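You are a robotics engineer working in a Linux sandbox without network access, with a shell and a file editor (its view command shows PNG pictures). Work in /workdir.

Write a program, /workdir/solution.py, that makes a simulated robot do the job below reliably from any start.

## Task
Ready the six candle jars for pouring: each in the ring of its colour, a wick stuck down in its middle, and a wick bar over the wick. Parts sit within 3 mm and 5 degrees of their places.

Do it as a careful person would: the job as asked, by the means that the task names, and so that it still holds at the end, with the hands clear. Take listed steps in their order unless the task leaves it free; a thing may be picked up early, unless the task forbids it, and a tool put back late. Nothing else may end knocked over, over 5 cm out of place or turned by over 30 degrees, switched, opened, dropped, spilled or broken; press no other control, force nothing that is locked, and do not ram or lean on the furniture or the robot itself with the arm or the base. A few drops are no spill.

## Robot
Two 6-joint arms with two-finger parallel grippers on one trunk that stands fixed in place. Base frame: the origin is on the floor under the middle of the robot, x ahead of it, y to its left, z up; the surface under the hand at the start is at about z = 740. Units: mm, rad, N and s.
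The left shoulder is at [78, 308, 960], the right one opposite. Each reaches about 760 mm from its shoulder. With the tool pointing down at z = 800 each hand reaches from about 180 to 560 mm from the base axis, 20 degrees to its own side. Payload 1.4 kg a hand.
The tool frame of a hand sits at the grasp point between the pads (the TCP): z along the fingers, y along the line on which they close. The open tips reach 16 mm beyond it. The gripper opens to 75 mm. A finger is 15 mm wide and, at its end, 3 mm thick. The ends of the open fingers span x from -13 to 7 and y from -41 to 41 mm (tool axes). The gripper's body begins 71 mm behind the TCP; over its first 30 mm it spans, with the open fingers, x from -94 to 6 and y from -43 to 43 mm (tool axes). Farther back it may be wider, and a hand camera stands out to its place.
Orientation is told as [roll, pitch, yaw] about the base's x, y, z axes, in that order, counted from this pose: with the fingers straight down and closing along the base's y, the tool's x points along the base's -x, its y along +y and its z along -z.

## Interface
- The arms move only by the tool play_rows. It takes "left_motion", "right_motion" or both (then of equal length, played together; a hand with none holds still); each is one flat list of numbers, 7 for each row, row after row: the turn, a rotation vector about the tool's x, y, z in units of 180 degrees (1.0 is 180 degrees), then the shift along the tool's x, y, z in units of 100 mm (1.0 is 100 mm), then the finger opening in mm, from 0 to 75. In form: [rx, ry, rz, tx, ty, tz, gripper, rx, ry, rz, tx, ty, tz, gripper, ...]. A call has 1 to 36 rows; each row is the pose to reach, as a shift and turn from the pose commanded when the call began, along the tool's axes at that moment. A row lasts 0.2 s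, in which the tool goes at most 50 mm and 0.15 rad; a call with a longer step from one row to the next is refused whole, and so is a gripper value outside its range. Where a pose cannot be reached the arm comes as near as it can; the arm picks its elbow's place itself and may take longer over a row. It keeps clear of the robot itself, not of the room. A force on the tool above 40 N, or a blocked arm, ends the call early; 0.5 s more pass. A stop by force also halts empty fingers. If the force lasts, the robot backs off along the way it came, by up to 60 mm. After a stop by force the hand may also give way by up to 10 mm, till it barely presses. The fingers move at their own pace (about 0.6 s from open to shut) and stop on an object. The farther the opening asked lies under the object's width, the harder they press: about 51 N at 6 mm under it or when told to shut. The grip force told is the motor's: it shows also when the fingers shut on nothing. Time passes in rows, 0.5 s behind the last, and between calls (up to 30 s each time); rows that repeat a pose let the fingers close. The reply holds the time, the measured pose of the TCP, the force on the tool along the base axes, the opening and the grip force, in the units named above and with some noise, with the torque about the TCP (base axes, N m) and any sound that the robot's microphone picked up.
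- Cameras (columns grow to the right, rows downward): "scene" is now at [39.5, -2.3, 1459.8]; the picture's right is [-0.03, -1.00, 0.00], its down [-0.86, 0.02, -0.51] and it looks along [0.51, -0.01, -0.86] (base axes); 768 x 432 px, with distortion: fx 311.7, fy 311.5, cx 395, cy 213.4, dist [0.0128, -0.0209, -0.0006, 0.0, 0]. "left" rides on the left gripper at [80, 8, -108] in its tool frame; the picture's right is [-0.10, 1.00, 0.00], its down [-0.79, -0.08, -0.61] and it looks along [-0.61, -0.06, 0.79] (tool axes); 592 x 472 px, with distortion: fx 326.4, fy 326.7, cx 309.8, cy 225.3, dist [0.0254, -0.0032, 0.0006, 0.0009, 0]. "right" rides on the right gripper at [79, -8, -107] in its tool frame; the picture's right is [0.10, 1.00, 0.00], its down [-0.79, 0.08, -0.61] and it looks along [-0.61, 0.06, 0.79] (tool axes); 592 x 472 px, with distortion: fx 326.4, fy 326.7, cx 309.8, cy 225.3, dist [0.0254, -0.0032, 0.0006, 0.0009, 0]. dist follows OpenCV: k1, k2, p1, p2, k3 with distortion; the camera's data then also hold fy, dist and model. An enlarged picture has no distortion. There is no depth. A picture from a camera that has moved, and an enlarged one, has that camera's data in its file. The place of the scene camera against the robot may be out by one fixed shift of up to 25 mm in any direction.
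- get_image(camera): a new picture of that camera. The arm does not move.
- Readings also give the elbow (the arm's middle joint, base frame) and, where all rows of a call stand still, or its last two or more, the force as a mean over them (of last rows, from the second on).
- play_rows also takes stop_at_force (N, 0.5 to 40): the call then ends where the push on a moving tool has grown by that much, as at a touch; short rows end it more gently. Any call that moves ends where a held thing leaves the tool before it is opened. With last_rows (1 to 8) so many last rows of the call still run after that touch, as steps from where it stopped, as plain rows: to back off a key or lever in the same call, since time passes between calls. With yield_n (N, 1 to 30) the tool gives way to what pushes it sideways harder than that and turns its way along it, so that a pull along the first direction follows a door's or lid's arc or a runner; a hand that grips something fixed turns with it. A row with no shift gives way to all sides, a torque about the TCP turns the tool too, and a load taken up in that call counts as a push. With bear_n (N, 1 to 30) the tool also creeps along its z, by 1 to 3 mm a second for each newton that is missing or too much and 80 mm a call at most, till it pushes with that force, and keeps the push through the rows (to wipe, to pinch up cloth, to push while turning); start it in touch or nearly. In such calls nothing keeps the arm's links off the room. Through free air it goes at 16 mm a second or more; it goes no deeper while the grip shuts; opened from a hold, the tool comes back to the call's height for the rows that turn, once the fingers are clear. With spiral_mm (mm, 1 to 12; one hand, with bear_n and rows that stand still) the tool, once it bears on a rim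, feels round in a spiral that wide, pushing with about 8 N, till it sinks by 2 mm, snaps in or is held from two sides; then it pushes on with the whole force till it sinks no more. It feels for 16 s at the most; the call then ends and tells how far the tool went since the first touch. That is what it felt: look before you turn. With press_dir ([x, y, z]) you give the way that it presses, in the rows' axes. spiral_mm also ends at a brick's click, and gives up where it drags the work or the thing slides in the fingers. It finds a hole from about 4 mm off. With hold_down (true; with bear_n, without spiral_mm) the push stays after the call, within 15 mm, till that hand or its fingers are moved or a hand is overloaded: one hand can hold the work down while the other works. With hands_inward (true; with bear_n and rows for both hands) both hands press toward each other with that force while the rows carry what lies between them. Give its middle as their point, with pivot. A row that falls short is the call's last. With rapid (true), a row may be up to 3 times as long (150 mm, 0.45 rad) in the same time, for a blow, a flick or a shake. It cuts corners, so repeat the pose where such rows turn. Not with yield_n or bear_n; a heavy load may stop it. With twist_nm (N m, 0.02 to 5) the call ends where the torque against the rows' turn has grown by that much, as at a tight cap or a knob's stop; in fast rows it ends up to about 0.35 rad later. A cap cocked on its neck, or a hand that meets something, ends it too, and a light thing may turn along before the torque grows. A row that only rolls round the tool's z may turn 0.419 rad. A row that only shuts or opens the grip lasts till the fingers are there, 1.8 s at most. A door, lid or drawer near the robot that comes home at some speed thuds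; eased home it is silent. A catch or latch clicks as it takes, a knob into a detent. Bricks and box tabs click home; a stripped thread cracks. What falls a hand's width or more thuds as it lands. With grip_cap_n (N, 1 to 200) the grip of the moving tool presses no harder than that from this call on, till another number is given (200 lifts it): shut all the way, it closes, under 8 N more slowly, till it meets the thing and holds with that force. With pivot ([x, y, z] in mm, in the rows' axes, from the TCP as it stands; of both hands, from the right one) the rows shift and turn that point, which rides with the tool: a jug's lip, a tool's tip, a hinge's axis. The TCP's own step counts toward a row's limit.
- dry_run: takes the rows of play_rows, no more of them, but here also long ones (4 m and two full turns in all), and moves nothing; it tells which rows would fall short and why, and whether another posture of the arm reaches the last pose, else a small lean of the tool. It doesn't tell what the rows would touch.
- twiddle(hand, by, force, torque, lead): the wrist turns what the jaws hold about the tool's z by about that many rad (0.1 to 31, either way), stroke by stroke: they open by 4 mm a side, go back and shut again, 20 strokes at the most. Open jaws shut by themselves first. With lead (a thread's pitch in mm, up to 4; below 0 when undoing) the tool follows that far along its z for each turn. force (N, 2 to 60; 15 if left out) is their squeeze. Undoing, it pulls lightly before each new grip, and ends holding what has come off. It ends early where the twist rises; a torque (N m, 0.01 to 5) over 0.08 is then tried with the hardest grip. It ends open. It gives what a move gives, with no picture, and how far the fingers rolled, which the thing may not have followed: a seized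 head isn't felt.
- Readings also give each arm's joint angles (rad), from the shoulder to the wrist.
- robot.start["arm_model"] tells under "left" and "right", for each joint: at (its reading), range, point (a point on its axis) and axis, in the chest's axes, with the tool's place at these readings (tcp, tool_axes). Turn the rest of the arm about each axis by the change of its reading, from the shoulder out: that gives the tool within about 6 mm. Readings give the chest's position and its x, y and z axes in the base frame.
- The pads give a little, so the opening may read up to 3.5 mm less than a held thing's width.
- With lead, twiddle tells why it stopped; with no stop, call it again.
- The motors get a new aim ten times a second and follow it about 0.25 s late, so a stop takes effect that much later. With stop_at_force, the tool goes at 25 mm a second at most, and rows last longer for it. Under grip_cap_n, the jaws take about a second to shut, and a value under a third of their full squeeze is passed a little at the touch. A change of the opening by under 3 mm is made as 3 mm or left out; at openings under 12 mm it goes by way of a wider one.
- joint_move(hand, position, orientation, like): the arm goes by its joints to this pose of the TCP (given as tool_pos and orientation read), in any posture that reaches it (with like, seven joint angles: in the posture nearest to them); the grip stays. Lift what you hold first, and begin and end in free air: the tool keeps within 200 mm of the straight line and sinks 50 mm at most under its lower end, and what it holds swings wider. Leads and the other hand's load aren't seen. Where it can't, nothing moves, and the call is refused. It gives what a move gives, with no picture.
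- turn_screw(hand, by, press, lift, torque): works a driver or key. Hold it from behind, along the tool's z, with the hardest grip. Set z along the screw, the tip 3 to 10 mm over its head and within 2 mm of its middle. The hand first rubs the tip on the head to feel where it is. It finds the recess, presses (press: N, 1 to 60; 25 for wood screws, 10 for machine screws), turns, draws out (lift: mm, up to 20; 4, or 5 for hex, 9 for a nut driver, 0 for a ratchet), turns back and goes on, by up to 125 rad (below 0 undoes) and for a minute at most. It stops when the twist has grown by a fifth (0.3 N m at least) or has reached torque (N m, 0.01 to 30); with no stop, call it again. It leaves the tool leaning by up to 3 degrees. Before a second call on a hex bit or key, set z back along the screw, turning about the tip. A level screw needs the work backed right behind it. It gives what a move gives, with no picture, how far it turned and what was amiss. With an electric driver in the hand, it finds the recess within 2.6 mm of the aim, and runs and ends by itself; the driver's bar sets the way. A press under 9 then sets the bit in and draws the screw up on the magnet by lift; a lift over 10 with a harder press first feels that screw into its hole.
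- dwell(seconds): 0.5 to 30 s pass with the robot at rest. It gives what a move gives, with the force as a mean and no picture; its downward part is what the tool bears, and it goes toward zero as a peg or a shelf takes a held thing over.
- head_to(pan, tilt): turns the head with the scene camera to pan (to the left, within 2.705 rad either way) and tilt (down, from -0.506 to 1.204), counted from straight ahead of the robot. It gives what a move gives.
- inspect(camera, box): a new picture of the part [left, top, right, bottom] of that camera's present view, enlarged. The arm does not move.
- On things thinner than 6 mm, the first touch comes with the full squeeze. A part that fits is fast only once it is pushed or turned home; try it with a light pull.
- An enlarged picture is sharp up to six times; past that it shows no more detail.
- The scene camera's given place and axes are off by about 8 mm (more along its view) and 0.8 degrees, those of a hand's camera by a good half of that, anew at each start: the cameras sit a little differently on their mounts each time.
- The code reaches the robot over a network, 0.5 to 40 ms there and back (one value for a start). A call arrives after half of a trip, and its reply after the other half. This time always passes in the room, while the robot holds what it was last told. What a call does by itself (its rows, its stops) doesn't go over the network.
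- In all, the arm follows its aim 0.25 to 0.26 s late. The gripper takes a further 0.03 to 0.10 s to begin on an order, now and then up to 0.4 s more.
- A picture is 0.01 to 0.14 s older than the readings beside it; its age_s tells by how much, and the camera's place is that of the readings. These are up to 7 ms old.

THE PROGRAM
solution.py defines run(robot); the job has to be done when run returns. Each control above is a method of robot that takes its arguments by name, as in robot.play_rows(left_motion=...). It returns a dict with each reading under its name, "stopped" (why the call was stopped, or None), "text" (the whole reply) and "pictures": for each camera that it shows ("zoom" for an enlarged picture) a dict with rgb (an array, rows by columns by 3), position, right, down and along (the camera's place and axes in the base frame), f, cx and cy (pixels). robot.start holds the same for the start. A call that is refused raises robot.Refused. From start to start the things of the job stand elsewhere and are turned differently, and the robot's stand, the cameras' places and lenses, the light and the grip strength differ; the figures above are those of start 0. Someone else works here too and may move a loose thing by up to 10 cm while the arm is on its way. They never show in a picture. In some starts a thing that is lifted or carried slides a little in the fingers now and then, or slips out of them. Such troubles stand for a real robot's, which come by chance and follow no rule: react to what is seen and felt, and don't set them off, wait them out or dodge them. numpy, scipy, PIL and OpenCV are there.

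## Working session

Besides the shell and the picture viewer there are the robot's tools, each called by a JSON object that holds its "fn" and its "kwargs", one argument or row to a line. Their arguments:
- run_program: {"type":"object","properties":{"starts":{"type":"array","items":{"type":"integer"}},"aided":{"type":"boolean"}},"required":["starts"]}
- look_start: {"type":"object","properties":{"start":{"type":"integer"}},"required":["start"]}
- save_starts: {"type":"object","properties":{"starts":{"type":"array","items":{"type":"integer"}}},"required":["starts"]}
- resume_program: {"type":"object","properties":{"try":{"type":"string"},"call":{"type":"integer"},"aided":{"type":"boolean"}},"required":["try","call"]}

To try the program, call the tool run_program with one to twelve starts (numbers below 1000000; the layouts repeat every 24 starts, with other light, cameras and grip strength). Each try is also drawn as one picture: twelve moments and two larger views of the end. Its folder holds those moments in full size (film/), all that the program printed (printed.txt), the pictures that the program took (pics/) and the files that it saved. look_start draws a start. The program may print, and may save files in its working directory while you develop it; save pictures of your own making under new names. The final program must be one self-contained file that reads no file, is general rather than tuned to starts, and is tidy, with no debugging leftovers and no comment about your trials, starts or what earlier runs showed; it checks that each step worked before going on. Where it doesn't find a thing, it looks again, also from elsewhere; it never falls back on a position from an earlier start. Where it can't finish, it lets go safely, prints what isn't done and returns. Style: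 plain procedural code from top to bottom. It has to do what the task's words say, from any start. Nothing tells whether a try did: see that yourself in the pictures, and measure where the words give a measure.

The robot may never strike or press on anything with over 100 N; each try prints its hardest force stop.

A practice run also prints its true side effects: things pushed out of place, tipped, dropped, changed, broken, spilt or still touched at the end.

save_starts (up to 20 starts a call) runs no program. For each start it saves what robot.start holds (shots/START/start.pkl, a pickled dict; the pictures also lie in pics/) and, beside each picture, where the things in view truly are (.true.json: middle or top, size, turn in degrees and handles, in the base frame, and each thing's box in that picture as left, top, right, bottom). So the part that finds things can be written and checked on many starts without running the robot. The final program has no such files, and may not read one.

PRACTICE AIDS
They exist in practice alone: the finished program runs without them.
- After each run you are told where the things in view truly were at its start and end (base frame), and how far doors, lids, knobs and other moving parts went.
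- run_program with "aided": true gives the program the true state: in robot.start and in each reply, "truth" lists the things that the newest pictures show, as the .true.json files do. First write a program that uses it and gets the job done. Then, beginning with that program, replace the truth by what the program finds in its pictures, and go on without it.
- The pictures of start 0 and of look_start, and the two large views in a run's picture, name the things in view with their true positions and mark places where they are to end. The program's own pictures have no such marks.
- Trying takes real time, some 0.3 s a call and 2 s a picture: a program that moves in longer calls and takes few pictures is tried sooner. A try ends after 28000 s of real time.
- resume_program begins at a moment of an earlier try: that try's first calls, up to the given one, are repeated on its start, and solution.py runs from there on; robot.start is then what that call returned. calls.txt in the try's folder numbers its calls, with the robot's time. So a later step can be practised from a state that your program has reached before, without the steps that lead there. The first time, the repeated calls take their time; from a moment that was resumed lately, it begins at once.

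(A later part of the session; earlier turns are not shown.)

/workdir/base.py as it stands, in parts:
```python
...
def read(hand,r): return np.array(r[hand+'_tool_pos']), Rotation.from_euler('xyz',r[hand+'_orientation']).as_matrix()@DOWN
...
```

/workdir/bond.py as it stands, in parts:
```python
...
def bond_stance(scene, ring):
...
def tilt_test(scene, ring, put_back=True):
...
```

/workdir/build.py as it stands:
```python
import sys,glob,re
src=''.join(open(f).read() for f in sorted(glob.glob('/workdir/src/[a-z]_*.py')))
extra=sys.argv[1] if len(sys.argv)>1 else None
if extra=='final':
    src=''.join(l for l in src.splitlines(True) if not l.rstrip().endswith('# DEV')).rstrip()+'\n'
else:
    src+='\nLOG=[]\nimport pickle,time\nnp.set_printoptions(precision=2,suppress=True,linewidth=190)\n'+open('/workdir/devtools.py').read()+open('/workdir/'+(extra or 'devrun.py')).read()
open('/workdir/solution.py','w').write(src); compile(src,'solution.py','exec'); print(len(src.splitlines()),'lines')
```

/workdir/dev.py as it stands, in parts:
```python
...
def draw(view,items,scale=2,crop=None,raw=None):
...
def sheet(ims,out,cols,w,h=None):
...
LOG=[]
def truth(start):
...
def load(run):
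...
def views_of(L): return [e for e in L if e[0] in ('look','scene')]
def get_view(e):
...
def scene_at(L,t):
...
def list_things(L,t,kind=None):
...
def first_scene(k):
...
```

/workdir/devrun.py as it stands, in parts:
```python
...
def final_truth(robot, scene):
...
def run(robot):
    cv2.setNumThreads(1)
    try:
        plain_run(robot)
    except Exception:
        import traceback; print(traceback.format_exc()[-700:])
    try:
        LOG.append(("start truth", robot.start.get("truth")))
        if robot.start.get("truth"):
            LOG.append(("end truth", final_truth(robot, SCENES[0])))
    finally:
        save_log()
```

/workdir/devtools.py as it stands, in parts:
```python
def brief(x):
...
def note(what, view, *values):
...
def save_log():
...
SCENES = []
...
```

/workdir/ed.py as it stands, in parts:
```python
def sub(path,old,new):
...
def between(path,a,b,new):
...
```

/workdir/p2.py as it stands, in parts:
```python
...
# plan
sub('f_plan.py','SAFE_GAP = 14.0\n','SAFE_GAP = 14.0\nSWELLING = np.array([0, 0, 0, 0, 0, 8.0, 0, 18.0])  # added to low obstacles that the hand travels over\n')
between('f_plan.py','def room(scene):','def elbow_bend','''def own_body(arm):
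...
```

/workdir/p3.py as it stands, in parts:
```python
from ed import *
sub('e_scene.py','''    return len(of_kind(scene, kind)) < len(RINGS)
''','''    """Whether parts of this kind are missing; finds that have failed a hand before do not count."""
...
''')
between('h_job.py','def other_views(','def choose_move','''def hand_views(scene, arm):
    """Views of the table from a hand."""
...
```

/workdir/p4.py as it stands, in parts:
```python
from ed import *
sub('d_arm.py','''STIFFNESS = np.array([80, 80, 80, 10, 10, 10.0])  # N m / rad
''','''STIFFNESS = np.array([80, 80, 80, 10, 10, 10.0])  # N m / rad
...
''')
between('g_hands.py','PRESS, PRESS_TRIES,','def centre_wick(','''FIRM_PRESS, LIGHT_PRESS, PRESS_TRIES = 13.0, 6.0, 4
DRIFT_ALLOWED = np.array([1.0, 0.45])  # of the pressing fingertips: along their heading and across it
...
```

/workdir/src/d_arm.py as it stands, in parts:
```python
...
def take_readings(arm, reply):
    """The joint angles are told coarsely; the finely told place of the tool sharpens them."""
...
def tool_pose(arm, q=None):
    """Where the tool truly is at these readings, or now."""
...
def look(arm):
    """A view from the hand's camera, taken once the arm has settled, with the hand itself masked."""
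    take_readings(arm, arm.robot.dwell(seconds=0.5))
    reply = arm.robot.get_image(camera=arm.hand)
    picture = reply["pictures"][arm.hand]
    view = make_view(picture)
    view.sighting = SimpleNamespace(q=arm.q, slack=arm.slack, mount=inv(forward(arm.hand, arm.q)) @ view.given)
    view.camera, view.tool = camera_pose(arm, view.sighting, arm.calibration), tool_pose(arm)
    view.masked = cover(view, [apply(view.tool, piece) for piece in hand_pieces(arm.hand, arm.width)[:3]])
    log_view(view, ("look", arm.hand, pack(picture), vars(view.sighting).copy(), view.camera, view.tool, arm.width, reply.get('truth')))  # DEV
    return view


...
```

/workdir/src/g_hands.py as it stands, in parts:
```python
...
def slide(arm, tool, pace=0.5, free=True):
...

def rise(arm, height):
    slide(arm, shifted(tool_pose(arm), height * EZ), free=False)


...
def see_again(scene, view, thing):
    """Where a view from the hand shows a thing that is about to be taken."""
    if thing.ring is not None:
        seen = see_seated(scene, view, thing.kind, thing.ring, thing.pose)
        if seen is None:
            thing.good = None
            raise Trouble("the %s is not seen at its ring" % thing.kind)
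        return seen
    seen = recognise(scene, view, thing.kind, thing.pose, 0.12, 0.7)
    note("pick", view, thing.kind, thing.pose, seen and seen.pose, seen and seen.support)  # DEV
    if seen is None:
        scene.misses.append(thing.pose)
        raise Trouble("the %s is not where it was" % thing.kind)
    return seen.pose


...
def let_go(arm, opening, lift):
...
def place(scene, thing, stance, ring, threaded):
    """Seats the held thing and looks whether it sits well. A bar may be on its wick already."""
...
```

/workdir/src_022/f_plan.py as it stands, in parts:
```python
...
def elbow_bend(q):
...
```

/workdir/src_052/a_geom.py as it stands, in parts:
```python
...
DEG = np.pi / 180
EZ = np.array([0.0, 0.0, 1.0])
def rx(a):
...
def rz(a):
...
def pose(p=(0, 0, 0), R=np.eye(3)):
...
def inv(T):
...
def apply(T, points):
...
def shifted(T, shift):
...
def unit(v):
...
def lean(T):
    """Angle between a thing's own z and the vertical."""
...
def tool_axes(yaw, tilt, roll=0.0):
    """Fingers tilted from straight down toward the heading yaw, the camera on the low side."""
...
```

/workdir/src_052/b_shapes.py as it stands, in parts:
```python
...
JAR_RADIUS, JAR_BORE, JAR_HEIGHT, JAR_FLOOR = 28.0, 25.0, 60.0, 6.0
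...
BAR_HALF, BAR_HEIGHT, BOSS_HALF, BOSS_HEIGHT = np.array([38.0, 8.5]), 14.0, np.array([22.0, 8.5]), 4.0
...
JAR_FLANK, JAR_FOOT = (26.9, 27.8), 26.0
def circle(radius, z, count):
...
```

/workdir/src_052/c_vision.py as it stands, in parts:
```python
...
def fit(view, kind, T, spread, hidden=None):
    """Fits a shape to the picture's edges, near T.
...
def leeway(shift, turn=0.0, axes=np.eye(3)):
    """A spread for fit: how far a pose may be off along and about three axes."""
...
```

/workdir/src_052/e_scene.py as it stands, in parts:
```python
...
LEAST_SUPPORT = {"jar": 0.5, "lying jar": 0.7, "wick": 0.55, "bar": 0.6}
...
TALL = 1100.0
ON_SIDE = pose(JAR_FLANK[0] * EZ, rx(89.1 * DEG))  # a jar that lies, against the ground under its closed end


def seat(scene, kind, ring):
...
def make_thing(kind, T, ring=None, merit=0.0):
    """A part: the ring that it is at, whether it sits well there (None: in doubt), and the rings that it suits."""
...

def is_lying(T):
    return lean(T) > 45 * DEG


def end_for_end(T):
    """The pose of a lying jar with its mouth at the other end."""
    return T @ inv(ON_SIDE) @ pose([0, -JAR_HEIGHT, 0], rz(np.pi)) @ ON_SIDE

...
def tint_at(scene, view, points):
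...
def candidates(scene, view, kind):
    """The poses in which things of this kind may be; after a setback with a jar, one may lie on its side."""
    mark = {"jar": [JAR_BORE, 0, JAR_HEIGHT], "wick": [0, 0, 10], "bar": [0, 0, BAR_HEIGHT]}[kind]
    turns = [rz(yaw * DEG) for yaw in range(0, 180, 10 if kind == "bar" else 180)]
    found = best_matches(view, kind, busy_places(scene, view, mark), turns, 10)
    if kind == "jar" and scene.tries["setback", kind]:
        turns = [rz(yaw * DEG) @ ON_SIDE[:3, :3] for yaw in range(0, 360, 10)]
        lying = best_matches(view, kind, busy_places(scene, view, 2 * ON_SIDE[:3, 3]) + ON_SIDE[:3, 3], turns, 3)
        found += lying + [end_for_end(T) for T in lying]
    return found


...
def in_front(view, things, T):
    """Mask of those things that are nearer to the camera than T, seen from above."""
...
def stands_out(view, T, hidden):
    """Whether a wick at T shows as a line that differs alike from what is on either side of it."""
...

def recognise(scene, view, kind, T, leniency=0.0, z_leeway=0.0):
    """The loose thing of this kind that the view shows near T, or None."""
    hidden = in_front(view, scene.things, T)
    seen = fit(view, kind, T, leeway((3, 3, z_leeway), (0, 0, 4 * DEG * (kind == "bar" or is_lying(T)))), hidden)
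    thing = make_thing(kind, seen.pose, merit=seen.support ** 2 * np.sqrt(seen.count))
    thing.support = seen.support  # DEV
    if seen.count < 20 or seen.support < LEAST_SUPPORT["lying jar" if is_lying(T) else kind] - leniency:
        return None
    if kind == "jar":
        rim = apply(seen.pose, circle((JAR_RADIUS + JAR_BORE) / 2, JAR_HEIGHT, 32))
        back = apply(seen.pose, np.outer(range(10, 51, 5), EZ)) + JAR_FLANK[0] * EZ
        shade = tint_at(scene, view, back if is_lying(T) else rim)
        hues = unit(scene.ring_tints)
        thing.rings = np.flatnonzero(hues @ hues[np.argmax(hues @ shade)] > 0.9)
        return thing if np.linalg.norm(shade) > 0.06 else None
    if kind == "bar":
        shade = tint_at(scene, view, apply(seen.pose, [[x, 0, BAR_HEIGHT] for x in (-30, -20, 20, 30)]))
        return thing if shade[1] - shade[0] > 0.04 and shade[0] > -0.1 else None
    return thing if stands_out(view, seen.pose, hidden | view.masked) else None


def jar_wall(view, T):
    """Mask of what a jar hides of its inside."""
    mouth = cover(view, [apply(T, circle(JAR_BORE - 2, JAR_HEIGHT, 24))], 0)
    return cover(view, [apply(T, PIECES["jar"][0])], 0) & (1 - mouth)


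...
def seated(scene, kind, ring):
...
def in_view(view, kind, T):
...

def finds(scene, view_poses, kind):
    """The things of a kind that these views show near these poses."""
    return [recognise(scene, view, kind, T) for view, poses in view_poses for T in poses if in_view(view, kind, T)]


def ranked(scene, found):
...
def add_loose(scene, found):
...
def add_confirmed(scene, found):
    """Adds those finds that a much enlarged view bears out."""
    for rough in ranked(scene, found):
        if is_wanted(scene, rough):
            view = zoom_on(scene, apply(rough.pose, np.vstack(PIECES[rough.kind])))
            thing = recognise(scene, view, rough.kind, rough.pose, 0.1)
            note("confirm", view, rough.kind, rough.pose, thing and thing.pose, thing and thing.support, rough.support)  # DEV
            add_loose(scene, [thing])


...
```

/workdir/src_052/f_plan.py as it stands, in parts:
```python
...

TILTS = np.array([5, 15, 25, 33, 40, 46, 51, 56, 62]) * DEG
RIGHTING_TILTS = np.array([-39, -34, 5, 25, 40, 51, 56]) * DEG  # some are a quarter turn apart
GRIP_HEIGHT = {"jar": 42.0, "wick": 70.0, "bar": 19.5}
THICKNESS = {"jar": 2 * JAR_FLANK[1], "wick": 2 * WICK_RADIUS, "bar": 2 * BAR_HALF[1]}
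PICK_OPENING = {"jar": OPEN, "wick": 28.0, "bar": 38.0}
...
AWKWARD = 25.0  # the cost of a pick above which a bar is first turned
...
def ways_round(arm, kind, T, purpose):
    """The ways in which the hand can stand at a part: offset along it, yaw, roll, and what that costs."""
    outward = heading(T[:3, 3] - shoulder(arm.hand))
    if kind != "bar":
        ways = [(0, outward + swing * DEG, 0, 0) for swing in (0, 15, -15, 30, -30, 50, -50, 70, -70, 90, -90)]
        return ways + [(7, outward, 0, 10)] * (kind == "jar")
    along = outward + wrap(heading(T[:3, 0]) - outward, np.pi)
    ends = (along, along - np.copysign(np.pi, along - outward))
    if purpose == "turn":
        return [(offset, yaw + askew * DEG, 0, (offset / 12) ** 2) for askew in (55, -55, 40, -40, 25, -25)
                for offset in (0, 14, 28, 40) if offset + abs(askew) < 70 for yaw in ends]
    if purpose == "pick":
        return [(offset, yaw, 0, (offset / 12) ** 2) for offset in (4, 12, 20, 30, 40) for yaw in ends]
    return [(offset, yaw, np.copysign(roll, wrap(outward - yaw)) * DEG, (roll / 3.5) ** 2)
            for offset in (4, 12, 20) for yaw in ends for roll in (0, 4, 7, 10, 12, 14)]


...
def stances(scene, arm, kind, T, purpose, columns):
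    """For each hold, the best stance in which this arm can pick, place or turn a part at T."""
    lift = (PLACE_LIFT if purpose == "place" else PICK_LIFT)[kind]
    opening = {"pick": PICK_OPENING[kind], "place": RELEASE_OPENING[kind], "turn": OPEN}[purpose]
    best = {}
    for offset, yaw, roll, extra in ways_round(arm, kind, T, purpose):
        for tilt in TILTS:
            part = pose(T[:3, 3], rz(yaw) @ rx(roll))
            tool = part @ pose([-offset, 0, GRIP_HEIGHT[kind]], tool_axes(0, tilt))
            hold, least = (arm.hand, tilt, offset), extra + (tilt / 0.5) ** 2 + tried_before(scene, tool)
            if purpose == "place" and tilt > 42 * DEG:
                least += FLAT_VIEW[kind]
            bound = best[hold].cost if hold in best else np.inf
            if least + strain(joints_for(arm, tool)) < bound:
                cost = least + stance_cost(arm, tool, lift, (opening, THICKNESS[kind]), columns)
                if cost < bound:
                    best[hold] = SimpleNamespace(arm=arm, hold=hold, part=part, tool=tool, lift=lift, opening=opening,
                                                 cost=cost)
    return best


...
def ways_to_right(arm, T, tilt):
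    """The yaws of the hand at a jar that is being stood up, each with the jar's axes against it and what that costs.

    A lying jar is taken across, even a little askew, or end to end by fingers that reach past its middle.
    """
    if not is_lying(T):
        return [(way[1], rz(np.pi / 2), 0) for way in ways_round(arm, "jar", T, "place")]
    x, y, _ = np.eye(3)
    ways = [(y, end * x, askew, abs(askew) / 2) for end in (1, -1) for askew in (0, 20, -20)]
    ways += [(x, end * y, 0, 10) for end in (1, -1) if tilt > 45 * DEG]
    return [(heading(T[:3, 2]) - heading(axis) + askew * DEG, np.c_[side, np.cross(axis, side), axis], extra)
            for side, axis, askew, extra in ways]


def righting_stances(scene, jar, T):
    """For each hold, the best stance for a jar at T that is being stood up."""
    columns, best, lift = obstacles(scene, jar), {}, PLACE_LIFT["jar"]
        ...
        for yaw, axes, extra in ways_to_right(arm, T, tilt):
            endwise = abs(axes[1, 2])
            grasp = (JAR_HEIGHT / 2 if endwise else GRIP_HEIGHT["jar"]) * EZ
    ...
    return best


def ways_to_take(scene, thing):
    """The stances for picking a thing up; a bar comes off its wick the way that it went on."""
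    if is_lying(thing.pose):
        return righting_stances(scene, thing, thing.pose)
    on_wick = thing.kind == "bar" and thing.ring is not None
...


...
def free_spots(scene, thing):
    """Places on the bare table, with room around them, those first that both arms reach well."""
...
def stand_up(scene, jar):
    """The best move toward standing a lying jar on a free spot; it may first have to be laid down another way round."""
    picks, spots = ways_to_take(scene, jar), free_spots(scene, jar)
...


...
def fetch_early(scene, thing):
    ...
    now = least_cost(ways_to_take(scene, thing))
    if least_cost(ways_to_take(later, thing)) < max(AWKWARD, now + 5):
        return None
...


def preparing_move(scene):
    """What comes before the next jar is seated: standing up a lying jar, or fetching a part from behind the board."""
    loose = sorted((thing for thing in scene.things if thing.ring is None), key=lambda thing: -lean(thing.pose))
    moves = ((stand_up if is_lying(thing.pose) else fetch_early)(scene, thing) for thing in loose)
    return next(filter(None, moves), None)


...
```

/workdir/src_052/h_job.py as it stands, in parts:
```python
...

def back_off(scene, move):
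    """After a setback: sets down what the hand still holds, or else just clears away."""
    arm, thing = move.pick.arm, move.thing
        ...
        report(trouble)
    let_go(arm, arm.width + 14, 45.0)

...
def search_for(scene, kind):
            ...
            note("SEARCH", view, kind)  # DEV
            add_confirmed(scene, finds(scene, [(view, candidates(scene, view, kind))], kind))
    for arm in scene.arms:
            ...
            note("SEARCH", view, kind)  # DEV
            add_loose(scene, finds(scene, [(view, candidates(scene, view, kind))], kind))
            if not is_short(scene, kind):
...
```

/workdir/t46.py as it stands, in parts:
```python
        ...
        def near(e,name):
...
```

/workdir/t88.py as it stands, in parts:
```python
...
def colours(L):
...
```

```bash
cd /workdir && python3 - <<'E'
from dev import *
L=load('049_start20'); V=views_of(L)
from t88 import colours
s=scene_at(L,1631); vars(s).update(vars(colours(L)))
list_things(L,1631,'bar'); list_things(L,20,'bar') if 0 else None
print([(t['name'],t['centre'],t['yaw']) for t in truth(20) if 'bar' in t['name']])
ids=[e[2] for e in L if e[0]=='note' and e[1]=='SEARCH'][:14]; ims=[]
for i in ids:
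    v=get_view(V[i]); F=[t for t in finds(s,[(v,candidates(s,v,'bar'))],'bar') if t]
    print(i,V[i][0],[(t.pose[:2,3].round(),round(t.support,2)) for t in F])
    if V[i][0]=='look' and F: ims.append((draw(v,[('bar',t.pose) for t in F],2,raw=v.raw)[::-1,::-1],str(i)))
sheet(ims,'v/a.png',2,600)
print(np.percentile([e[3][3] for r in glob.glob('runs/049*/log.pkl') for e in pickle.load(open(r,'rb')) if e[0]=='note' and e[1]=='pick' and e[3][0]=='bar' and e[3][3]],[0,5,10,25,50]))
E
```

```text
bar [540.1 -31.7 808.6]/90.2/0.7 0 True m7.3 s0.82
bar [ 538.4 -122.6  807.8]/89.7/0.3 1 True m7.4 s0.83
bar [ 538.  -214.1  808. ]/89.4/0.0 2 True m6.4 s0.77
bar [447.1 -30.4 808.5]/89.2/0.6 3 True m8.5 s0.89
bar [ 447.8 -122.6  808.1]/89.5/0.5 4 True m7.1 s0.81
bar [ 725.6 -576.4  740. ]/127.5/0.0 None None m7.0 s0.80
[('wick bar', [663.0, -265.0, 747.0], -83.0), ('wick bar', [563.0, -340.0, 747.0], -15.0), ('wick bar', [461.0, -434.0, 747.0], -2.0), ('wick bar', [482.0, -509.0, 747.0], 13.0)]
320 scene []
321 scene [(array([395., -21.]), np.float64(0.66))]
324 scene [(array([488., -83.]), np.float64(0.64))]
326 scene []
327 scene []
328 scene []
329 look []
330 look [(array([ 415., -709.]), np.float64(0.64)), (array([ 386., -710.]), np.float64(0.61)), (array([ 432., -710.]), np.float64(0.61))]
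335 scene []
336 scene [(array([395., -21.]), np.float64(0.62)), (array([487., -82.]), np.float64(0.91))]
339 scene [(array([ 399., -118.]), np.float64(0.61)), (array([487., -82.]), np.float64(0.94))]
343 scene []
344 scene []
345 scene []
[0.71 0.9  0.91 0.94 0.95]
```

View /workdir/v/a.png

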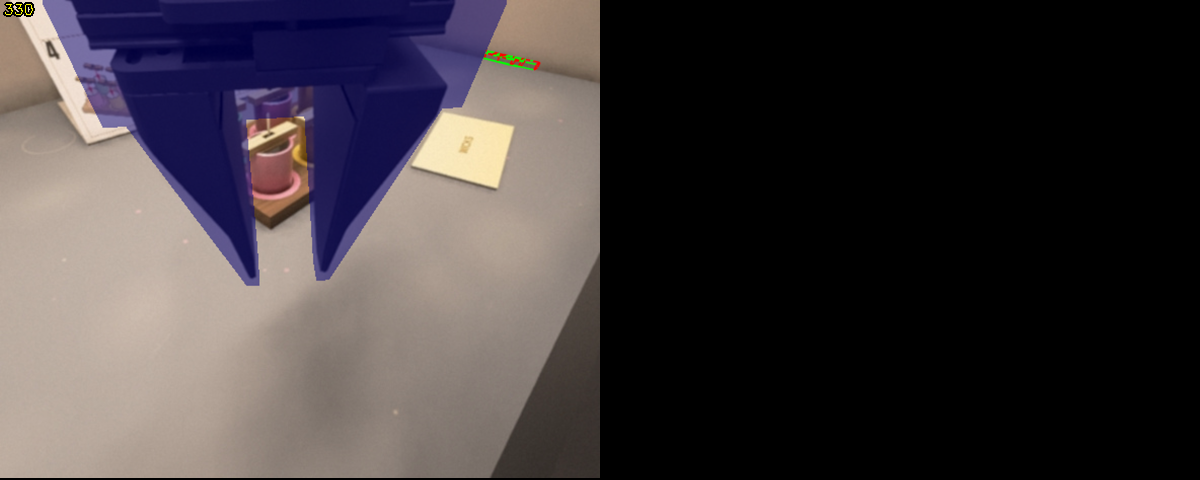

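```bash
cd /workdir && cat > p5.py <<'E'
from ed import *
# --- jars: colour and which way round
between('e_scene.py','def recognise(','def jar_wall(','''def jar_rings(scene, view, T):
    """The rings that have the colour of a jar at T; none if the view shows no jar this way round. It is grey inside."""
    eye = apply(inv(T), view.camera[:3, 3])
    mouth = eye[2] > JAR_HEIGHT / 2
    rim = (JAR_RADIUS + JAR_BORE) / 2 if mouth else JAR_FOOT - 3
    shade, centre = (tint_at(scene, view, apply(T, circle(radius, mouth * JAR_HEIGHT, 32))) for radius in (rim, 10))
    if is_lying(T):
        flank = JAR_FLANK[0] * unit(eye * [1, 1, 0]) + np.outer(range(10, 51, 5), EZ)
        shade = max(shade, tint_at(scene, view, apply(T, flank)), key=np.linalg.norm)
    contrast, hues = np.linalg.norm(centre - shade) / (np.linalg.norm(shade) + 1e-6), unit(scene.ring_tints)
    wrong_end = abs(unit(eye - mouth * JAR_HEIGHT * EZ)[2]) > 0.25 and (contrast < 0.35 if mouth else contrast > 0.6)
    return [] if wrong_end or np.linalg.norm(shade) < 0.06 else np.flatnonzero(hues @ hues[np.argmax(hues @ shade)] > 0.9)


def recognise(scene, view, kind, T, leniency=0.0, shift=(3, 3, 0)):
    """The loose thing of this kind that the view shows near T, or None."""
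    hidden = in_front(view, scene.things, T)
    seen = fit(view, kind, T, leeway(shift, (0, 0, 4 * DEG * (kind == "bar" or abs(T[2, 2]) < 0.5))), hidden)
    thing = make_thing(kind, seen.pose, merit=seen.support ** 2 * np.sqrt(seen.count))
    thing.support = seen.support  # DEV
    if seen.count < 20 or seen.support < LEAST_SUPPORT["lying jar" if abs(T[2, 2]) < 0.5 else kind] - leniency:
        return None
    if kind == "jar":
        thing.rings = jar_rings(scene, view, seen.pose)
        return thing if len(thing.rings) else None
    if kind == "bar":
        shade = tint_at(scene, view, apply(seen.pose, [[x, 0, BAR_HEIGHT] for x in (-30, -20, 20, 30)]))
        return thing if shade[1] - shade[0] > 0.04 and shade[0] > -0.1 else None
    return thing if stands_out(view, seen.pose, hidden | view.masked) else None


''')
sub('e_scene.py','abs(T[2, 2]) < 0.5))), hidden)','is_lying(T)))), hidden)')
sub('e_scene.py','"lying jar" if abs(T[2, 2]) < 0.5 else kind','"lying jar" if is_lying(T) else kind')
sub('e_scene.py','''def is_lying(T):
    return lean(T) > 45 * DEG
''','''def is_lying(T):
    return 45 * DEG < lean(T) < 135 * DEG


def is_standing(T):
    return lean(T) < 45 * DEG
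''')
sub('e_scene.py','''# a jar that lies, against the ground under its closed end
''','''# a jar that lies, against the ground under its closed end
ON_MOUTH = pose(JAR_HEIGHT * EZ, rx(np.pi))
''')
sub('e_scene.py','one may lie on its side."""','one may lie or stand on its mouth."""')
sub('e_scene.py','found += lying + [end_for_end(T) for T in lying]','found += [T @ ON_MOUTH for T in found] + lying + [end_for_end(T) for T in lying]')
sub('e_scene.py','''def finds(scene, view_poses, kind):''','''def finds(scene, view_poses, kind, leniency=0.0):''')
sub('e_scene.py','''    return [recognise(scene, view, kind, T) for view, poses in view_poses for T in poses if in_view(view, kind, T)]''',
'''    return [recognise(scene, view, kind, T, leniency) for view, poses in view_poses for T in poses if in_view(view, kind, T)]''')
sub('e_scene.py','rough.kind, rough.pose, 0.1)','rough.kind, rough.pose, 0.12)')
sub('h_job.py','''            add_confirmed(scene, finds(scene, [(view, candidates(scene, view, kind))], kind))''',
'''            add_confirmed(scene, finds(scene, [(view, candidates(scene, view, kind))], kind, 0.12 * (kind == "jar")))''')
sub('h_job.py','''            add_loose(scene, finds(scene, [(view, candidates(scene, view, kind))], kind))''',
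'''            near = [T for T in candidates(scene, view, kind) if np.linalg.norm((T - view.camera)[:3, 3]) < 480]
            add_loose(scene, finds(scene, [(view, near)], kind, -0.15 * (kind == "bar")))''')
sub('f_plan.py','''        return [(way[1], rz(np.pi / 2), 0) for way in ways_round(arm, "jar", T, "place")]''',
'''        axes = rz(np.pi / 2) @ rx(np.pi * (not is_standing(T)))
        return [(way[1], axes, 0) for way in ways_round(arm, "jar", T, "place")]''')
sub('f_plan.py','''    if is_lying(thing.pose):
        return righting_stances''','''    if not is_standing(thing.pose):
        return righting_stances''')
sub('f_plan.py','(stand_up if is_lying(thing.pose) else fetch_early)','(fetch_early if is_standing(thing.pose) else stand_up)')
sub('f_plan.py','''The best move toward standing a lying jar on a free spot; it may first have to be laid down another way round.''','''The best move toward standing a fallen jar on a free spot; it may first have to be laid down another way round.''')
sub('f_plan.py','standing up a lying jar,','standing up a fallen jar,')
sub('f_plan.py','< max(AWKWARD, now + 5):','< max(AWKWARD / 2, now + 6):')
# --- steeper, higher grip for a far jar
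sub('f_plan.py','51, 56, 62]) * DEG\nRIGHT','51, 56, 62, 68]) * DEG\nRIGHT')
sub('f_plan.py','''return ways + [(7, outward, 0, 10)] * (kind == "jar")''','''return ways + [(7, outward, 0, 10), (11, outward, 0, 25)] * (kind == "jar")''')
sub('f_plan.py','''            tool = part @ pose([-offset, 0, GRIP_HEIGHT[kind]], tool_axes(0, tilt))''','''            height = GRIP_HEIGHT[kind] + HIGH_GRIP * (kind == "jar" and tilt > 65 * DEG)
            tool = part @ pose([-offset, 0, height], tool_axes(0, tilt))''')
sub('f_plan.py','''THICKNESS = {''','''HIGH_GRIP = 11.0  # fingers that are tilted most take a jar higher, so that the camera clears the table
THICKNESS = {''')
# --- a nearly straight arm
sub('d_arm.py','''    take_readings(arm, arm.robot.dwell(seconds=0.5))''','''    take_readings(arm, arm.robot.dwell(seconds=0.5 if elbow_bend(arm.q) > 30 * DEG else 3.0))''')
sub('g_hands.py','''    seen = recognise(scene, view, thing.kind, thing.pose, 0.12, 0.7)
''','''    near, far = (recognise(scene, view, thing.kind, thing.pose, 0.12, shift) for shift in ((3, 3, 0.7), (8, 8, 0.7)))
    seen = far if far and (not near or far.merit > 1.2 * near.merit) else near
''')
sub('h_job.py','''def back_off(scene, move):''','''def back_off(scene, move, stance):''')
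sub('h_job.py','''    let_go(arm, arm.width + 14, 45.0)''','''    let_go(arm, arm.width + 14, np.clip(stance.tool[2, 3] + stance.lift - tool_pose(arm)[2, 3], 0, 65))''')
sub('h_job.py','back_off(scene, move)\n        return False','back_off(scene, move, stance)\n        return False')
sub('g_hands.py','''def rise(arm, height):
    slide(arm, shifted(tool_pose(arm), height * EZ), free=False)''','''def rise(arm, height):
    slide(arm, shifted(tool_pose(arm), height * EZ), free=False)''')
E
python3 p5.py && python3 build.py && python3 lint.py | grep -v "unused local"; grep -n "is_lying" src/*.py
```

```text
2251 lines
unused: []
long lines: [609, 742, 1213, 1981, 1987, 2004, 2076, 2166, 2167, 2209, 2214, 2229]
src/e_scene.py:37:def is_lying(T):
src/e_scene.py:231:    if is_lying(T):
src/e_scene.py:242:    seen = fit(view, kind, T, leeway(shift, (0, 0, 4 * DEG * (kind == "bar" or is_lying(T)))), hidden)
src/e_scene.py:245:    if seen.count < 20 or seen.support < LEAST_SUPPORT["lying jar" if is_lying(T) else kind] - leniency:
src/f_plan.py:127:    if not is_lying(T):
```

```bash
cd /workdir && python3 - <<'E'
from ed import *
sub('e_scene.py','''    if is_lying(T):
        flank''','''    if not is_standing(T):
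        flank''')
E
cat > t89.py <<'E'
from dev import *
from t88 import colours
L=load('049_start0'); V=views_of(L)
s=scene_at(L,352); vars(s).update(vars(colours(L))); s.tries['setback','jar']=1
s.things=[t for t in s.things if np.linalg.norm(t.pose[:2,3]-[313,155])>20]
for i in range(77,81):
    v=get_view(V[i]); F=ranked(s,finds(s,[(v,candidates(s,v,'jar'))],'jar')); print(i,V[i][0],[(brief(t.pose),round(t.support,2),round(t.merit,1),t.rings) for t in F])
    if F and not is_standing(F[0].pose): jar=F[0]
s.things.append(jar)
for n in range(3):
    t0=time.process_time(); m=stand_up(s,jar); print(m and (m.cost,m.pick.hold,brief(m.place.part)),time.process_time()-t0)
    jar.pose=m.place.part
    if is_standing(jar.pose): break
E
python3 t89.py; timeout 560 python3 t60.py full dx=-22 brief 4 6 8 12 14 16 19 20
```

```text
77 scene []
78 scene [('[313.1 155.9 800. ]/0.0/180.0', np.float64(0.84), np.float64(6.9), array([1, 3]))]
79 scene []
80 look [('[311.8 155.8 800. ]/0.0/180.0', np.float64(0.82), np.float64(6.5), array([1, 3])), ('[552.5 737.9 800. ]/0.0/180.0', np.float64(0.58), np.float64(2.2), array([2, 4])), ('[552.2 737.3 740. ]/0.0/0.0', np.float64(0.59), np.float64(2.2), array([2, 4])), ('[561.1 759.1 740. ]/0.0/0.0', np.float64(0.58), np.float64(2.1), array([2, 4])), ('[561.  758.3 800. ]/0.0/180.0', np.float64(0.53), np.float64(1.9), array([2, 4]))]
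None 3.449546768000001
4:17 [bar [ 718. -491.]] bar[0]
6:18
8:18
12:15 jar[5]
14:18
16:15 [jar [746. 252.]] jar[5]
19:17 [bar [ 768. -231.]] bar[5]
20:17 [bar [ 751. -564.]] bar[5]Traceback (most recent call last):
  File "/workdir/t89.py", line 12, in <module>
    jar.pose=m.place.part
             ^^^^^^^
AttributeError: 'NoneType' object has no attribute 'place'
```

```bash
cd /workdir && sed -n 80,130p dev.py; cat >> t89.py <<'E'
E
python3 - <<'E'
from dev import *
from t88 import colours
L=load('049_start0'); s=scene_at(L,352)
s.things=[t for t in s.things if np.linalg.norm(t.pose[:2,3]-[313,155])>20]
jar=make_thing('jar',pose([313,155,740])@ON_MOUTH); s.things.append(jar)
P=ways_to_take(s,jar); print({k:round(v.cost) for k,v in P.items()})
spot=free_spots(s,jar)[0]; print(brief(spot))
for yaw in range(0,360,45):
    laid=righting_stances(s,jar,spot@pose(R=rz(yaw*DEG))@pose([0,30,0])@ON_SIDE); print(yaw,{(k[0][0],*map(float,k[1:4])):round(v.cost) for k,v in laid.items() if abs(k[2])<.01})
for k in (12,16,19):
    s=first_scene(k); print(k,[(t.kind,t.pose[:2,3].round()) for t in s.things if t.kind=='jar' or t.pose[0,3]>700],np.round(s.poster),s.board[:2,3])
E
```

```text
        if e[0]=='look' and e[7]:
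            for t in e[7]:
                if name in t['name'] and t.get('tilt',0)>3: print(now,t['centre'],t['tilt'])
def first_scene(k):
    s=scene_at([('things',pickle.load(open('/workdir/firsts.pkl','rb'))[k])],1e9); s.poster=[list(s.poster[0])]; s.poster[0][0]=s.board[0,3]+305; s.poster[0][4]=220; return s
def fill(s,kinds=KINDS[:2]):
    s.things=[t for t in s.things if t.kind not in kinds]
    for kind in kinds:
        for r in range(6):
            t=make_thing(kind,seat(s,kind,r),r); t.good=True; s.things.append(t)
{('left', np.float64(-0.63), np.float64(-0.0), np.float64(0.78), np.float64(-5.104270508306576e-33)): 2, ('left', np.float64(-0.56), np.float64(-0.0), np.float64(0.83), np.float64(-4.449876853395477e-33)): 0, ('left', np.float64(0.09), np.float64(-0.0), np.float64(1.0), np.float64(6.543936549110995e-34)): 0, ('left', np.float64(0.42), np.float64(-0.0), np.float64(0.91), np.float64(3.2719682745554976e-33)): 0, ('left', np.float64(0.64), np.float64(0.0), np.float64(0.77), np.float64(5.235149239288796e-33)): 0, ('left', np.float64(0.78), np.float64(-0.0), np.float64(0.63), np.float64(6.674815280093216e-33)): 1, ('left', np.float64(0.83), np.float64(-0.0), np.float64(0.56), np.float64(7.329208935004315e-33)): 4, ('right', np.float64(0.42), np.float64(-0.0), np.float64(0.91), np.float64(3.2719682745554976e-33)): 0, ('right', np.float64(0.64), np.float64(-0.0), np.float64(0.77), np.float64(5.235149239288796e-33)): 0, ('right', np.float64(0.78), np.float64(-0.0), np.float64(0.63), np.float64(6.674815280093216e-33)): 0, ('right', np.float64(0.83), np.float64(-0.0), np.float64(0.56), np.float64(7.329208935004315e-33)): 1}
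[330. -10. 740.]/0.0/0.0
0 {('l', -1.0, 0.0, 0.09): 0, ('l', -0.91, 0.0, 0.42): 1, ('l', -0.77, 0.0, 0.64): 1, ('l', -0.63, 0.0, 0.78): 2, ('l', -0.56, 0.0, 0.83): 4, ('r', 1.0, 0.0, -0.09): 0, ('r', 0.91, 0.0, -0.42): 1, ('r', 0.77, 0.0, -0.64): 4, ('r', 0.63, 0.0, -0.78): 13}
45 {('l', -1.0, 0.0, 0.09): 0, ('l', -0.91, 0.0, 0.42): 0, ('l', -0.77, 0.0, 0.64): 0, ('l', -0.63, 0.0, 0.78): 0, ('l', -0.56, 0.0, 0.83): 2, ('r', 0.78, -0.0, 0.63): 4, ('r', 0.83, -0.0, 0.56): 2, ('r', -1.0, 0.0, 0.09): 2, ('r', 1.0, -0.0, -0.09): 1, ('r', -0.91, 0.0, 0.42): 2, ('r', 0.91, -0.0, -0.42): 2, ('r', -0.77, 0.0, 0.64): 23, ('r', 0.77, -0.0, -0.64): 6}
90 {('l', 0.83, 0.0, 0.56): 18, ('l', -1.0, 0.0, 0.09): 0, ('l', -0.91, 0.0, 0.42): 1, ('l', -0.77, -0.0, 0.64): 14, ('l', -0.63, 0.0, 0.78): 18, ('l', -0.56, 0.0, 0.83): 20, ('r', 0.83, -0.0, 0.56): 14, ('r', -1.0, 0.0, 0.09): 0, ('r', 1.0, -0.0, -0.09): 12, ('r', -0.91, 0.0, 0.42): 1, ('r', -0.77, -0.0, 0.64): 11}
135 {('l', 0.78, -0.0, 0.63): 24, ('l', 0.83, -0.0, 0.56): 13, ('l', -1.0, -0.0, 0.09): 1, ('l', 1.0, 0.0, -0.09): 1, ('l', -0.91, -0.0, 0.42): 2, ('l', 0.91, 0.0, -0.42): 2, ('l', -0.77, -0.0, 0.64): 3, ('l', 0.77, 0.0, -0.64): 21, ('l', -0.63, 0.0, 0.78): 22, ('l', -0.56, 0.0, 0.83): 26, ('r', -1.0, -0.0, 0.09): 0, ('r', -0.91, -0.0, 0.42): 0, ('r', -0.77, -0.0, 0.64): 0, ('r', -0.63, -0.0, 0.78): 0, ('r', -0.56, -0.0, 0.83): 6}
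180 {('l', 1.0, 0.0, -0.09): 0, ('l', 0.91, 0.0, -0.42): 1, ('l', 0.77, 0.0, -0.64): 2, ('l', 0.63, -0.0, -0.78): 12, ('l', 0.56, -0.0, -0.83): 14, ('r', -1.0, 0.0, 0.09): 0, ('r', -0.91, 0.0, 0.42): 1, ('r', -0.77, 0.0, 0.64): 12, ('r', -0.63, 0.0, 0.78): 13, ('r', -0.56, 0.0, 0.83): 18}
225 {('l', 1.0, -0.0, -0.09): 0, ('l', 0.91, -0.0, -0.42): 0, ('l', 0.77, -0.0, -0.64): 0, ('l', 0.63, -0.0, -0.78): 0, ('l', 0.56, -0.0, -0.83): 2, ('r', -0.78, 0.0, -0.63): 4, ('r', -0.83, 0.0, -0.56): 2, ('r', -1.0, 0.0, 0.09): 1, ('r', 1.0, -0.0, -0.09): 2, ('r', -0.91, 0.0, 0.42): 2, ('r', 0.91, -0.0, -0.42): 2, ('r', -0.77, 0.0, 0.64): 3, ('r', -0.63, 0.0, 0.78): 15, ('r', -0.56, -0.0, 0.83): 22}
270 {('l', -1.0, -0.0, 0.09): 12, ('l', 1.0, 0.0, -0.09): 0, ('r', -1.0, 0.0, 0.09): 12, ('r', 1.0, 0.0, -0.09): 0, ('r', 0.91, 0.0, -0.42): 22}
315 {('l', -1.0, -0.0, 0.09): 2, ('l', 1.0, 0.0, -0.09): 1, ('l', -0.91, -0.0, 0.42): 2, ('l', 0.91, 0.0, -0.42): 2, ('l', 0.77, 0.0, -0.64): 6, ('r', 1.0, 0.0, -0.09): 0, ('r', 0.91, 0.0, -0.42): 0, ('r', 0.77, 0.0, -0.64): 2}
12 [('jar', array([314., 106.])), ('jar', array([541., 420.])), ('jar', array([767., 401.])), ('jar', array([347., 269.])), ('jar', array([517., 314.])), ('bar', array([ 719., -227.]))] [[ 825.   90.    0.  100.  220.    0.    0. 1100.]] [520.    89.73]
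16 [('jar', array([315., -83.])), ('jar', array([329., 456.])), ('jar', array([310., 290.])), ('jar', array([746., 252.])), ('jar', array([517., 337.])), ('jar', array([357.,  78.])), ('bar', array([ 757., -305.]))] [[ 823.  -11.    0.  100.  220.    0.    0. 1100.]] [517.66 -11.21]
19 [('jar', array([626., 193.])), ('jar', array([327.,  70.])), ('jar', array([719., 390.])), ('jar', array([401., 404.])), ('jar', array([526., 255.])), ('jar', array([251., 248.])), ('bar', array([ 700., -273.])), ('bar', array([ 768., -231.]))] [[ 824.   -9.    0.  100.  220.    0.    0. 1100.]] [519.36  -9.19]
```

```bash
cd /workdir && python3 - <<'E'
from ed import *
sub('f_plan.py','endwise = abs(axes[1, 2])','endwise = round(abs(axes[1, 2]))')
E
python3 t89.py | tail -3; cat > mkfirsts.py <<'E'
from dev import *
F=pickle.load(open('firsts.pkl','rb')); N={}
for f in sorted(glob.glob('runs/0[4-9]*_start*/log.pkl')):
    run=f.split('/')[1]; n=int(run[:3]); k=int(run.split('start')[1])%24
    if n<46 or n==49: continue
    L=load(run); e=next((e for e in L if e[0]=='things'),None)
    if e is None or not views_of(L): continue
    th=pickle.loads(e[1])
    if len(th[0])>=17 and all(t.ring is None for t in th[0]): N[k]=(run,e[1])
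    elif len(th[3]): old=pickle.loads(F[k]); d=(old[1]-th[1])[:2,3]; p=list(th[3][0]); p[0]+=d[0]; p[1]+=d[1]; old[3]=[p]; N.setdefault(k,(run+'p',pickle.dumps(old)))
for k in range(24):
    if k not in N:
        g=glob.glob('runs/049_start%d/log.pkl'%k)
        if g:
            th=pickle.loads(next(e for e in load('049_start%d'%k) if e[0]=='things')[1]); old=pickle.loads(F[k]); d=(old[1]-th[1])[:2,3]; p=list(th[3][0]); p[0]+=d[0]; p[1]+=d[1]; old[3]=[p]; N[k]=('049p',pickle.dumps(old))
print({k:N[k][0] for k in sorted(N)})
pickle.dump({k:N[k][1] for k in N},open('firsts2.pkl','wb'))
E
python3 mkfirsts.py; python3 - <<'E'
import re
s=open('/workdir/dev.py').read()
s=s.replace("def first_scene(k):\n","def first_scene(k):\n    F=pickle.load(open('/workdir/firsts2.pkl','rb'))\n    if k in F: return scene_at([('things',F[k])],1e9)\n")
open('/workdir/dev.py','w').write(s)
E
timeout 400 python3 t60.py full dx=-22 4 12 16 19 20
```

```text
80 look [('[311.8 155.8 800. ]/0.0/180.0', np.float64(0.82), np.float64(6.5), array([1, 3])), ('[552.5 737.9 800. ]/0.0/180.0', np.float64(0.58), np.float64(2.2), array([2, 4])), ('[552.2 737.3 740. ]/0.0/0.0', np.float64(0.59), np.float64(2.2), array([2, 4])), ('[561.1 759.1 740. ]/0.0/0.0', np.float64(0.58), np.float64(2.1), array([2, 4])), ('[561.  758.3 800. ]/0.0/180.0', np.float64(0.53), np.float64(1.9), array([2, 4]))]
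(np.float64(21.901806326846035), ('left', np.float64(0.78), np.float64(-0.0), np.float64(0.63), np.float64(0.0)), '[290.   40.  767.6]/-0.0/90.0') 4.620649048000001
(np.float64(2.2716952647464224), ('left', np.float64(0.63), np.float64(0.0), np.float64(-0.78), np.float64(0.0)), '[290. 230. 740.]/73.1/0.0') 4.320407361000001
{0: '051_start0p', 1: '051_start1p', 2: '051_start2p', 3: '051_start3p', 4: '051_start4p', 5: '051_start5p', 6: '052_start6p', 7: '051_start7p', 8: '051_start8p', 9: '049p', 10: '051_start10p', 11: '052_start11p', 13: '049p', 14: '049p', 16: '049p', 17: '049p', 18: '049p', 19: '051_start19p', 20: '049p', 22: '049p'}
4 72s 17 TURN:4/t51o14b39 j0l:2+2 j1r:2+2 j-l:0/t5o0b43 j2r:1+2 j3l:1+1 j4l:3+3 j5l:8+5 w0l:3+11 w1r:1+9 w2r:1+1 w3r:1+1 w4r:0+1 w5r:0+0 b1r:4+89r14 b2r:2+41r14 b3r:2+9r7 b4r:2+5 b-r:22/t51o4b32 b5r:0+4r4 TURN:15/t51o40b35
12 52s 15 j0l:0+0 j1l:1+1 j2r:1+1 j3l:0+0 j4l:40+6 w0l:2+1 w1l:9+1 w2r:1+2 w3r:3+11 w4r:1+1 b-r:0/t25o4b49 b0l:2+10r7 b-r:1/t33o4b44 b1l:3+12r7 b2r:2+20r12 b-r:3/t51o4b38 b3l:0+2 b-r:7/t15o20b31 b4l:0+2
16 34s 18 TURN:30/t51o40b29 j0l:0+1 j1r:1+1 j2r:0+1 j3l:0+0 j4l:0+0 j5l:10+5 w0l:1+1 w1r:1+1 w2r:1+1 w3r:1+1 w4r:0+0 w5r:0+0 b-r:0/t15o4b54 b0l:2+8r4 b1r:2+17r10 b2r:2+10r7 b3r:3+4 b4r:5+4 b-r:23/t51o40b29 b5r:0+2
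19 66s 18 j0l:1+1 j1r:1+1 j2r:0+1 j3l:0+0 j4l:1+2 j5l:6+4 w0l:1+1 w1r:1+1 w2r:1+1 w3l:0+0 w4r:0+0 w5r:0+0 b-r:0/t5o4b52 b0l:2+15r10 b1r:2+18r10 b2r:2+10r7 b3r:2+5r4 b-r:3/t51o4b39 b4r:0+2 b-r:33/t56o40b25 b5r:0+2
20 61s 17 TURN:6/t40o14b34 b-r:11/t40o20b38 j0r:1+1 j1r:3+3 j-l:0/t5o0b84 j2r:0+0 j3l:0+0 j4l:4+3 j5l:19+7 w0r:1+1 w1r:1+1 w2r:0+0 w3r:0+0 w4r:0+0 w5r:0+0 b0r:2+17r10 b1r:2+10r7 b2r:0+10r7 b3r:0+2 b4r:0+2
```

```bash
cd /workdir && python3 - <<'E'
s=open('devrun.py').read()
s=s.replace('''            LOG.append(("end truth", final_truth(robot, SCENES[0])))
''','''            LOG.append(("end truth", final_truth(robot, SCENES[0])))
            save_log(); bond_tests(SCENES[0])
''')
s+=open('bond.py').read()+'''
def bond_tests(scene):
    scene.setbacks, out, left = [], '', [r for r in (3, 5, 4, 0, 2, 1) if seated(scene, 'wick', r)]
    print('job time %d' % next(e[2] for e in reversed(LOG) if e[0] == 'play'))
    while left:
        ring = next((r for r in left if bond_stance(scene, r)), left[0]); left.remove(ring)
        try: out += ' %d%s' % (ring, {True: 'S', False: 'FAIL', None: '?'}[tilt_test(scene, ring, False)])
        except Exception as e:
            out += ' %d!' % ring; note('BOND TROUBLE', None, repr(e))
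            try:
                for arm in scene.arms:
                    if arm.hold is not None: let_go(arm, 75, 45.0)
            except Exception: pass
    print('bonds', out)
'''
open('devrun.py','w').write(s)
E
python3 build.py; cat > t90.py <<'E'
from dev import *
exec(open('bond.py').read())
for r in (22,13,4):
    s=scene_at(load('049_start%d'%r),1e9); out=[]
    for ring in (3,5,4,0,2,1):
        st=bond_stance(s,ring); out.append(st and round(st.cost)); s.things=[t for t in s.things if t.ring!=ring]
    print(r,out)
E
python3 t90.py
```

```text
2323 lines
22 [5, 4, 4, 5, 5, 4]
13 [5, 4, 4, 6, 5, 5]
4 [4, 5, 4, 6, 8, 8]
```

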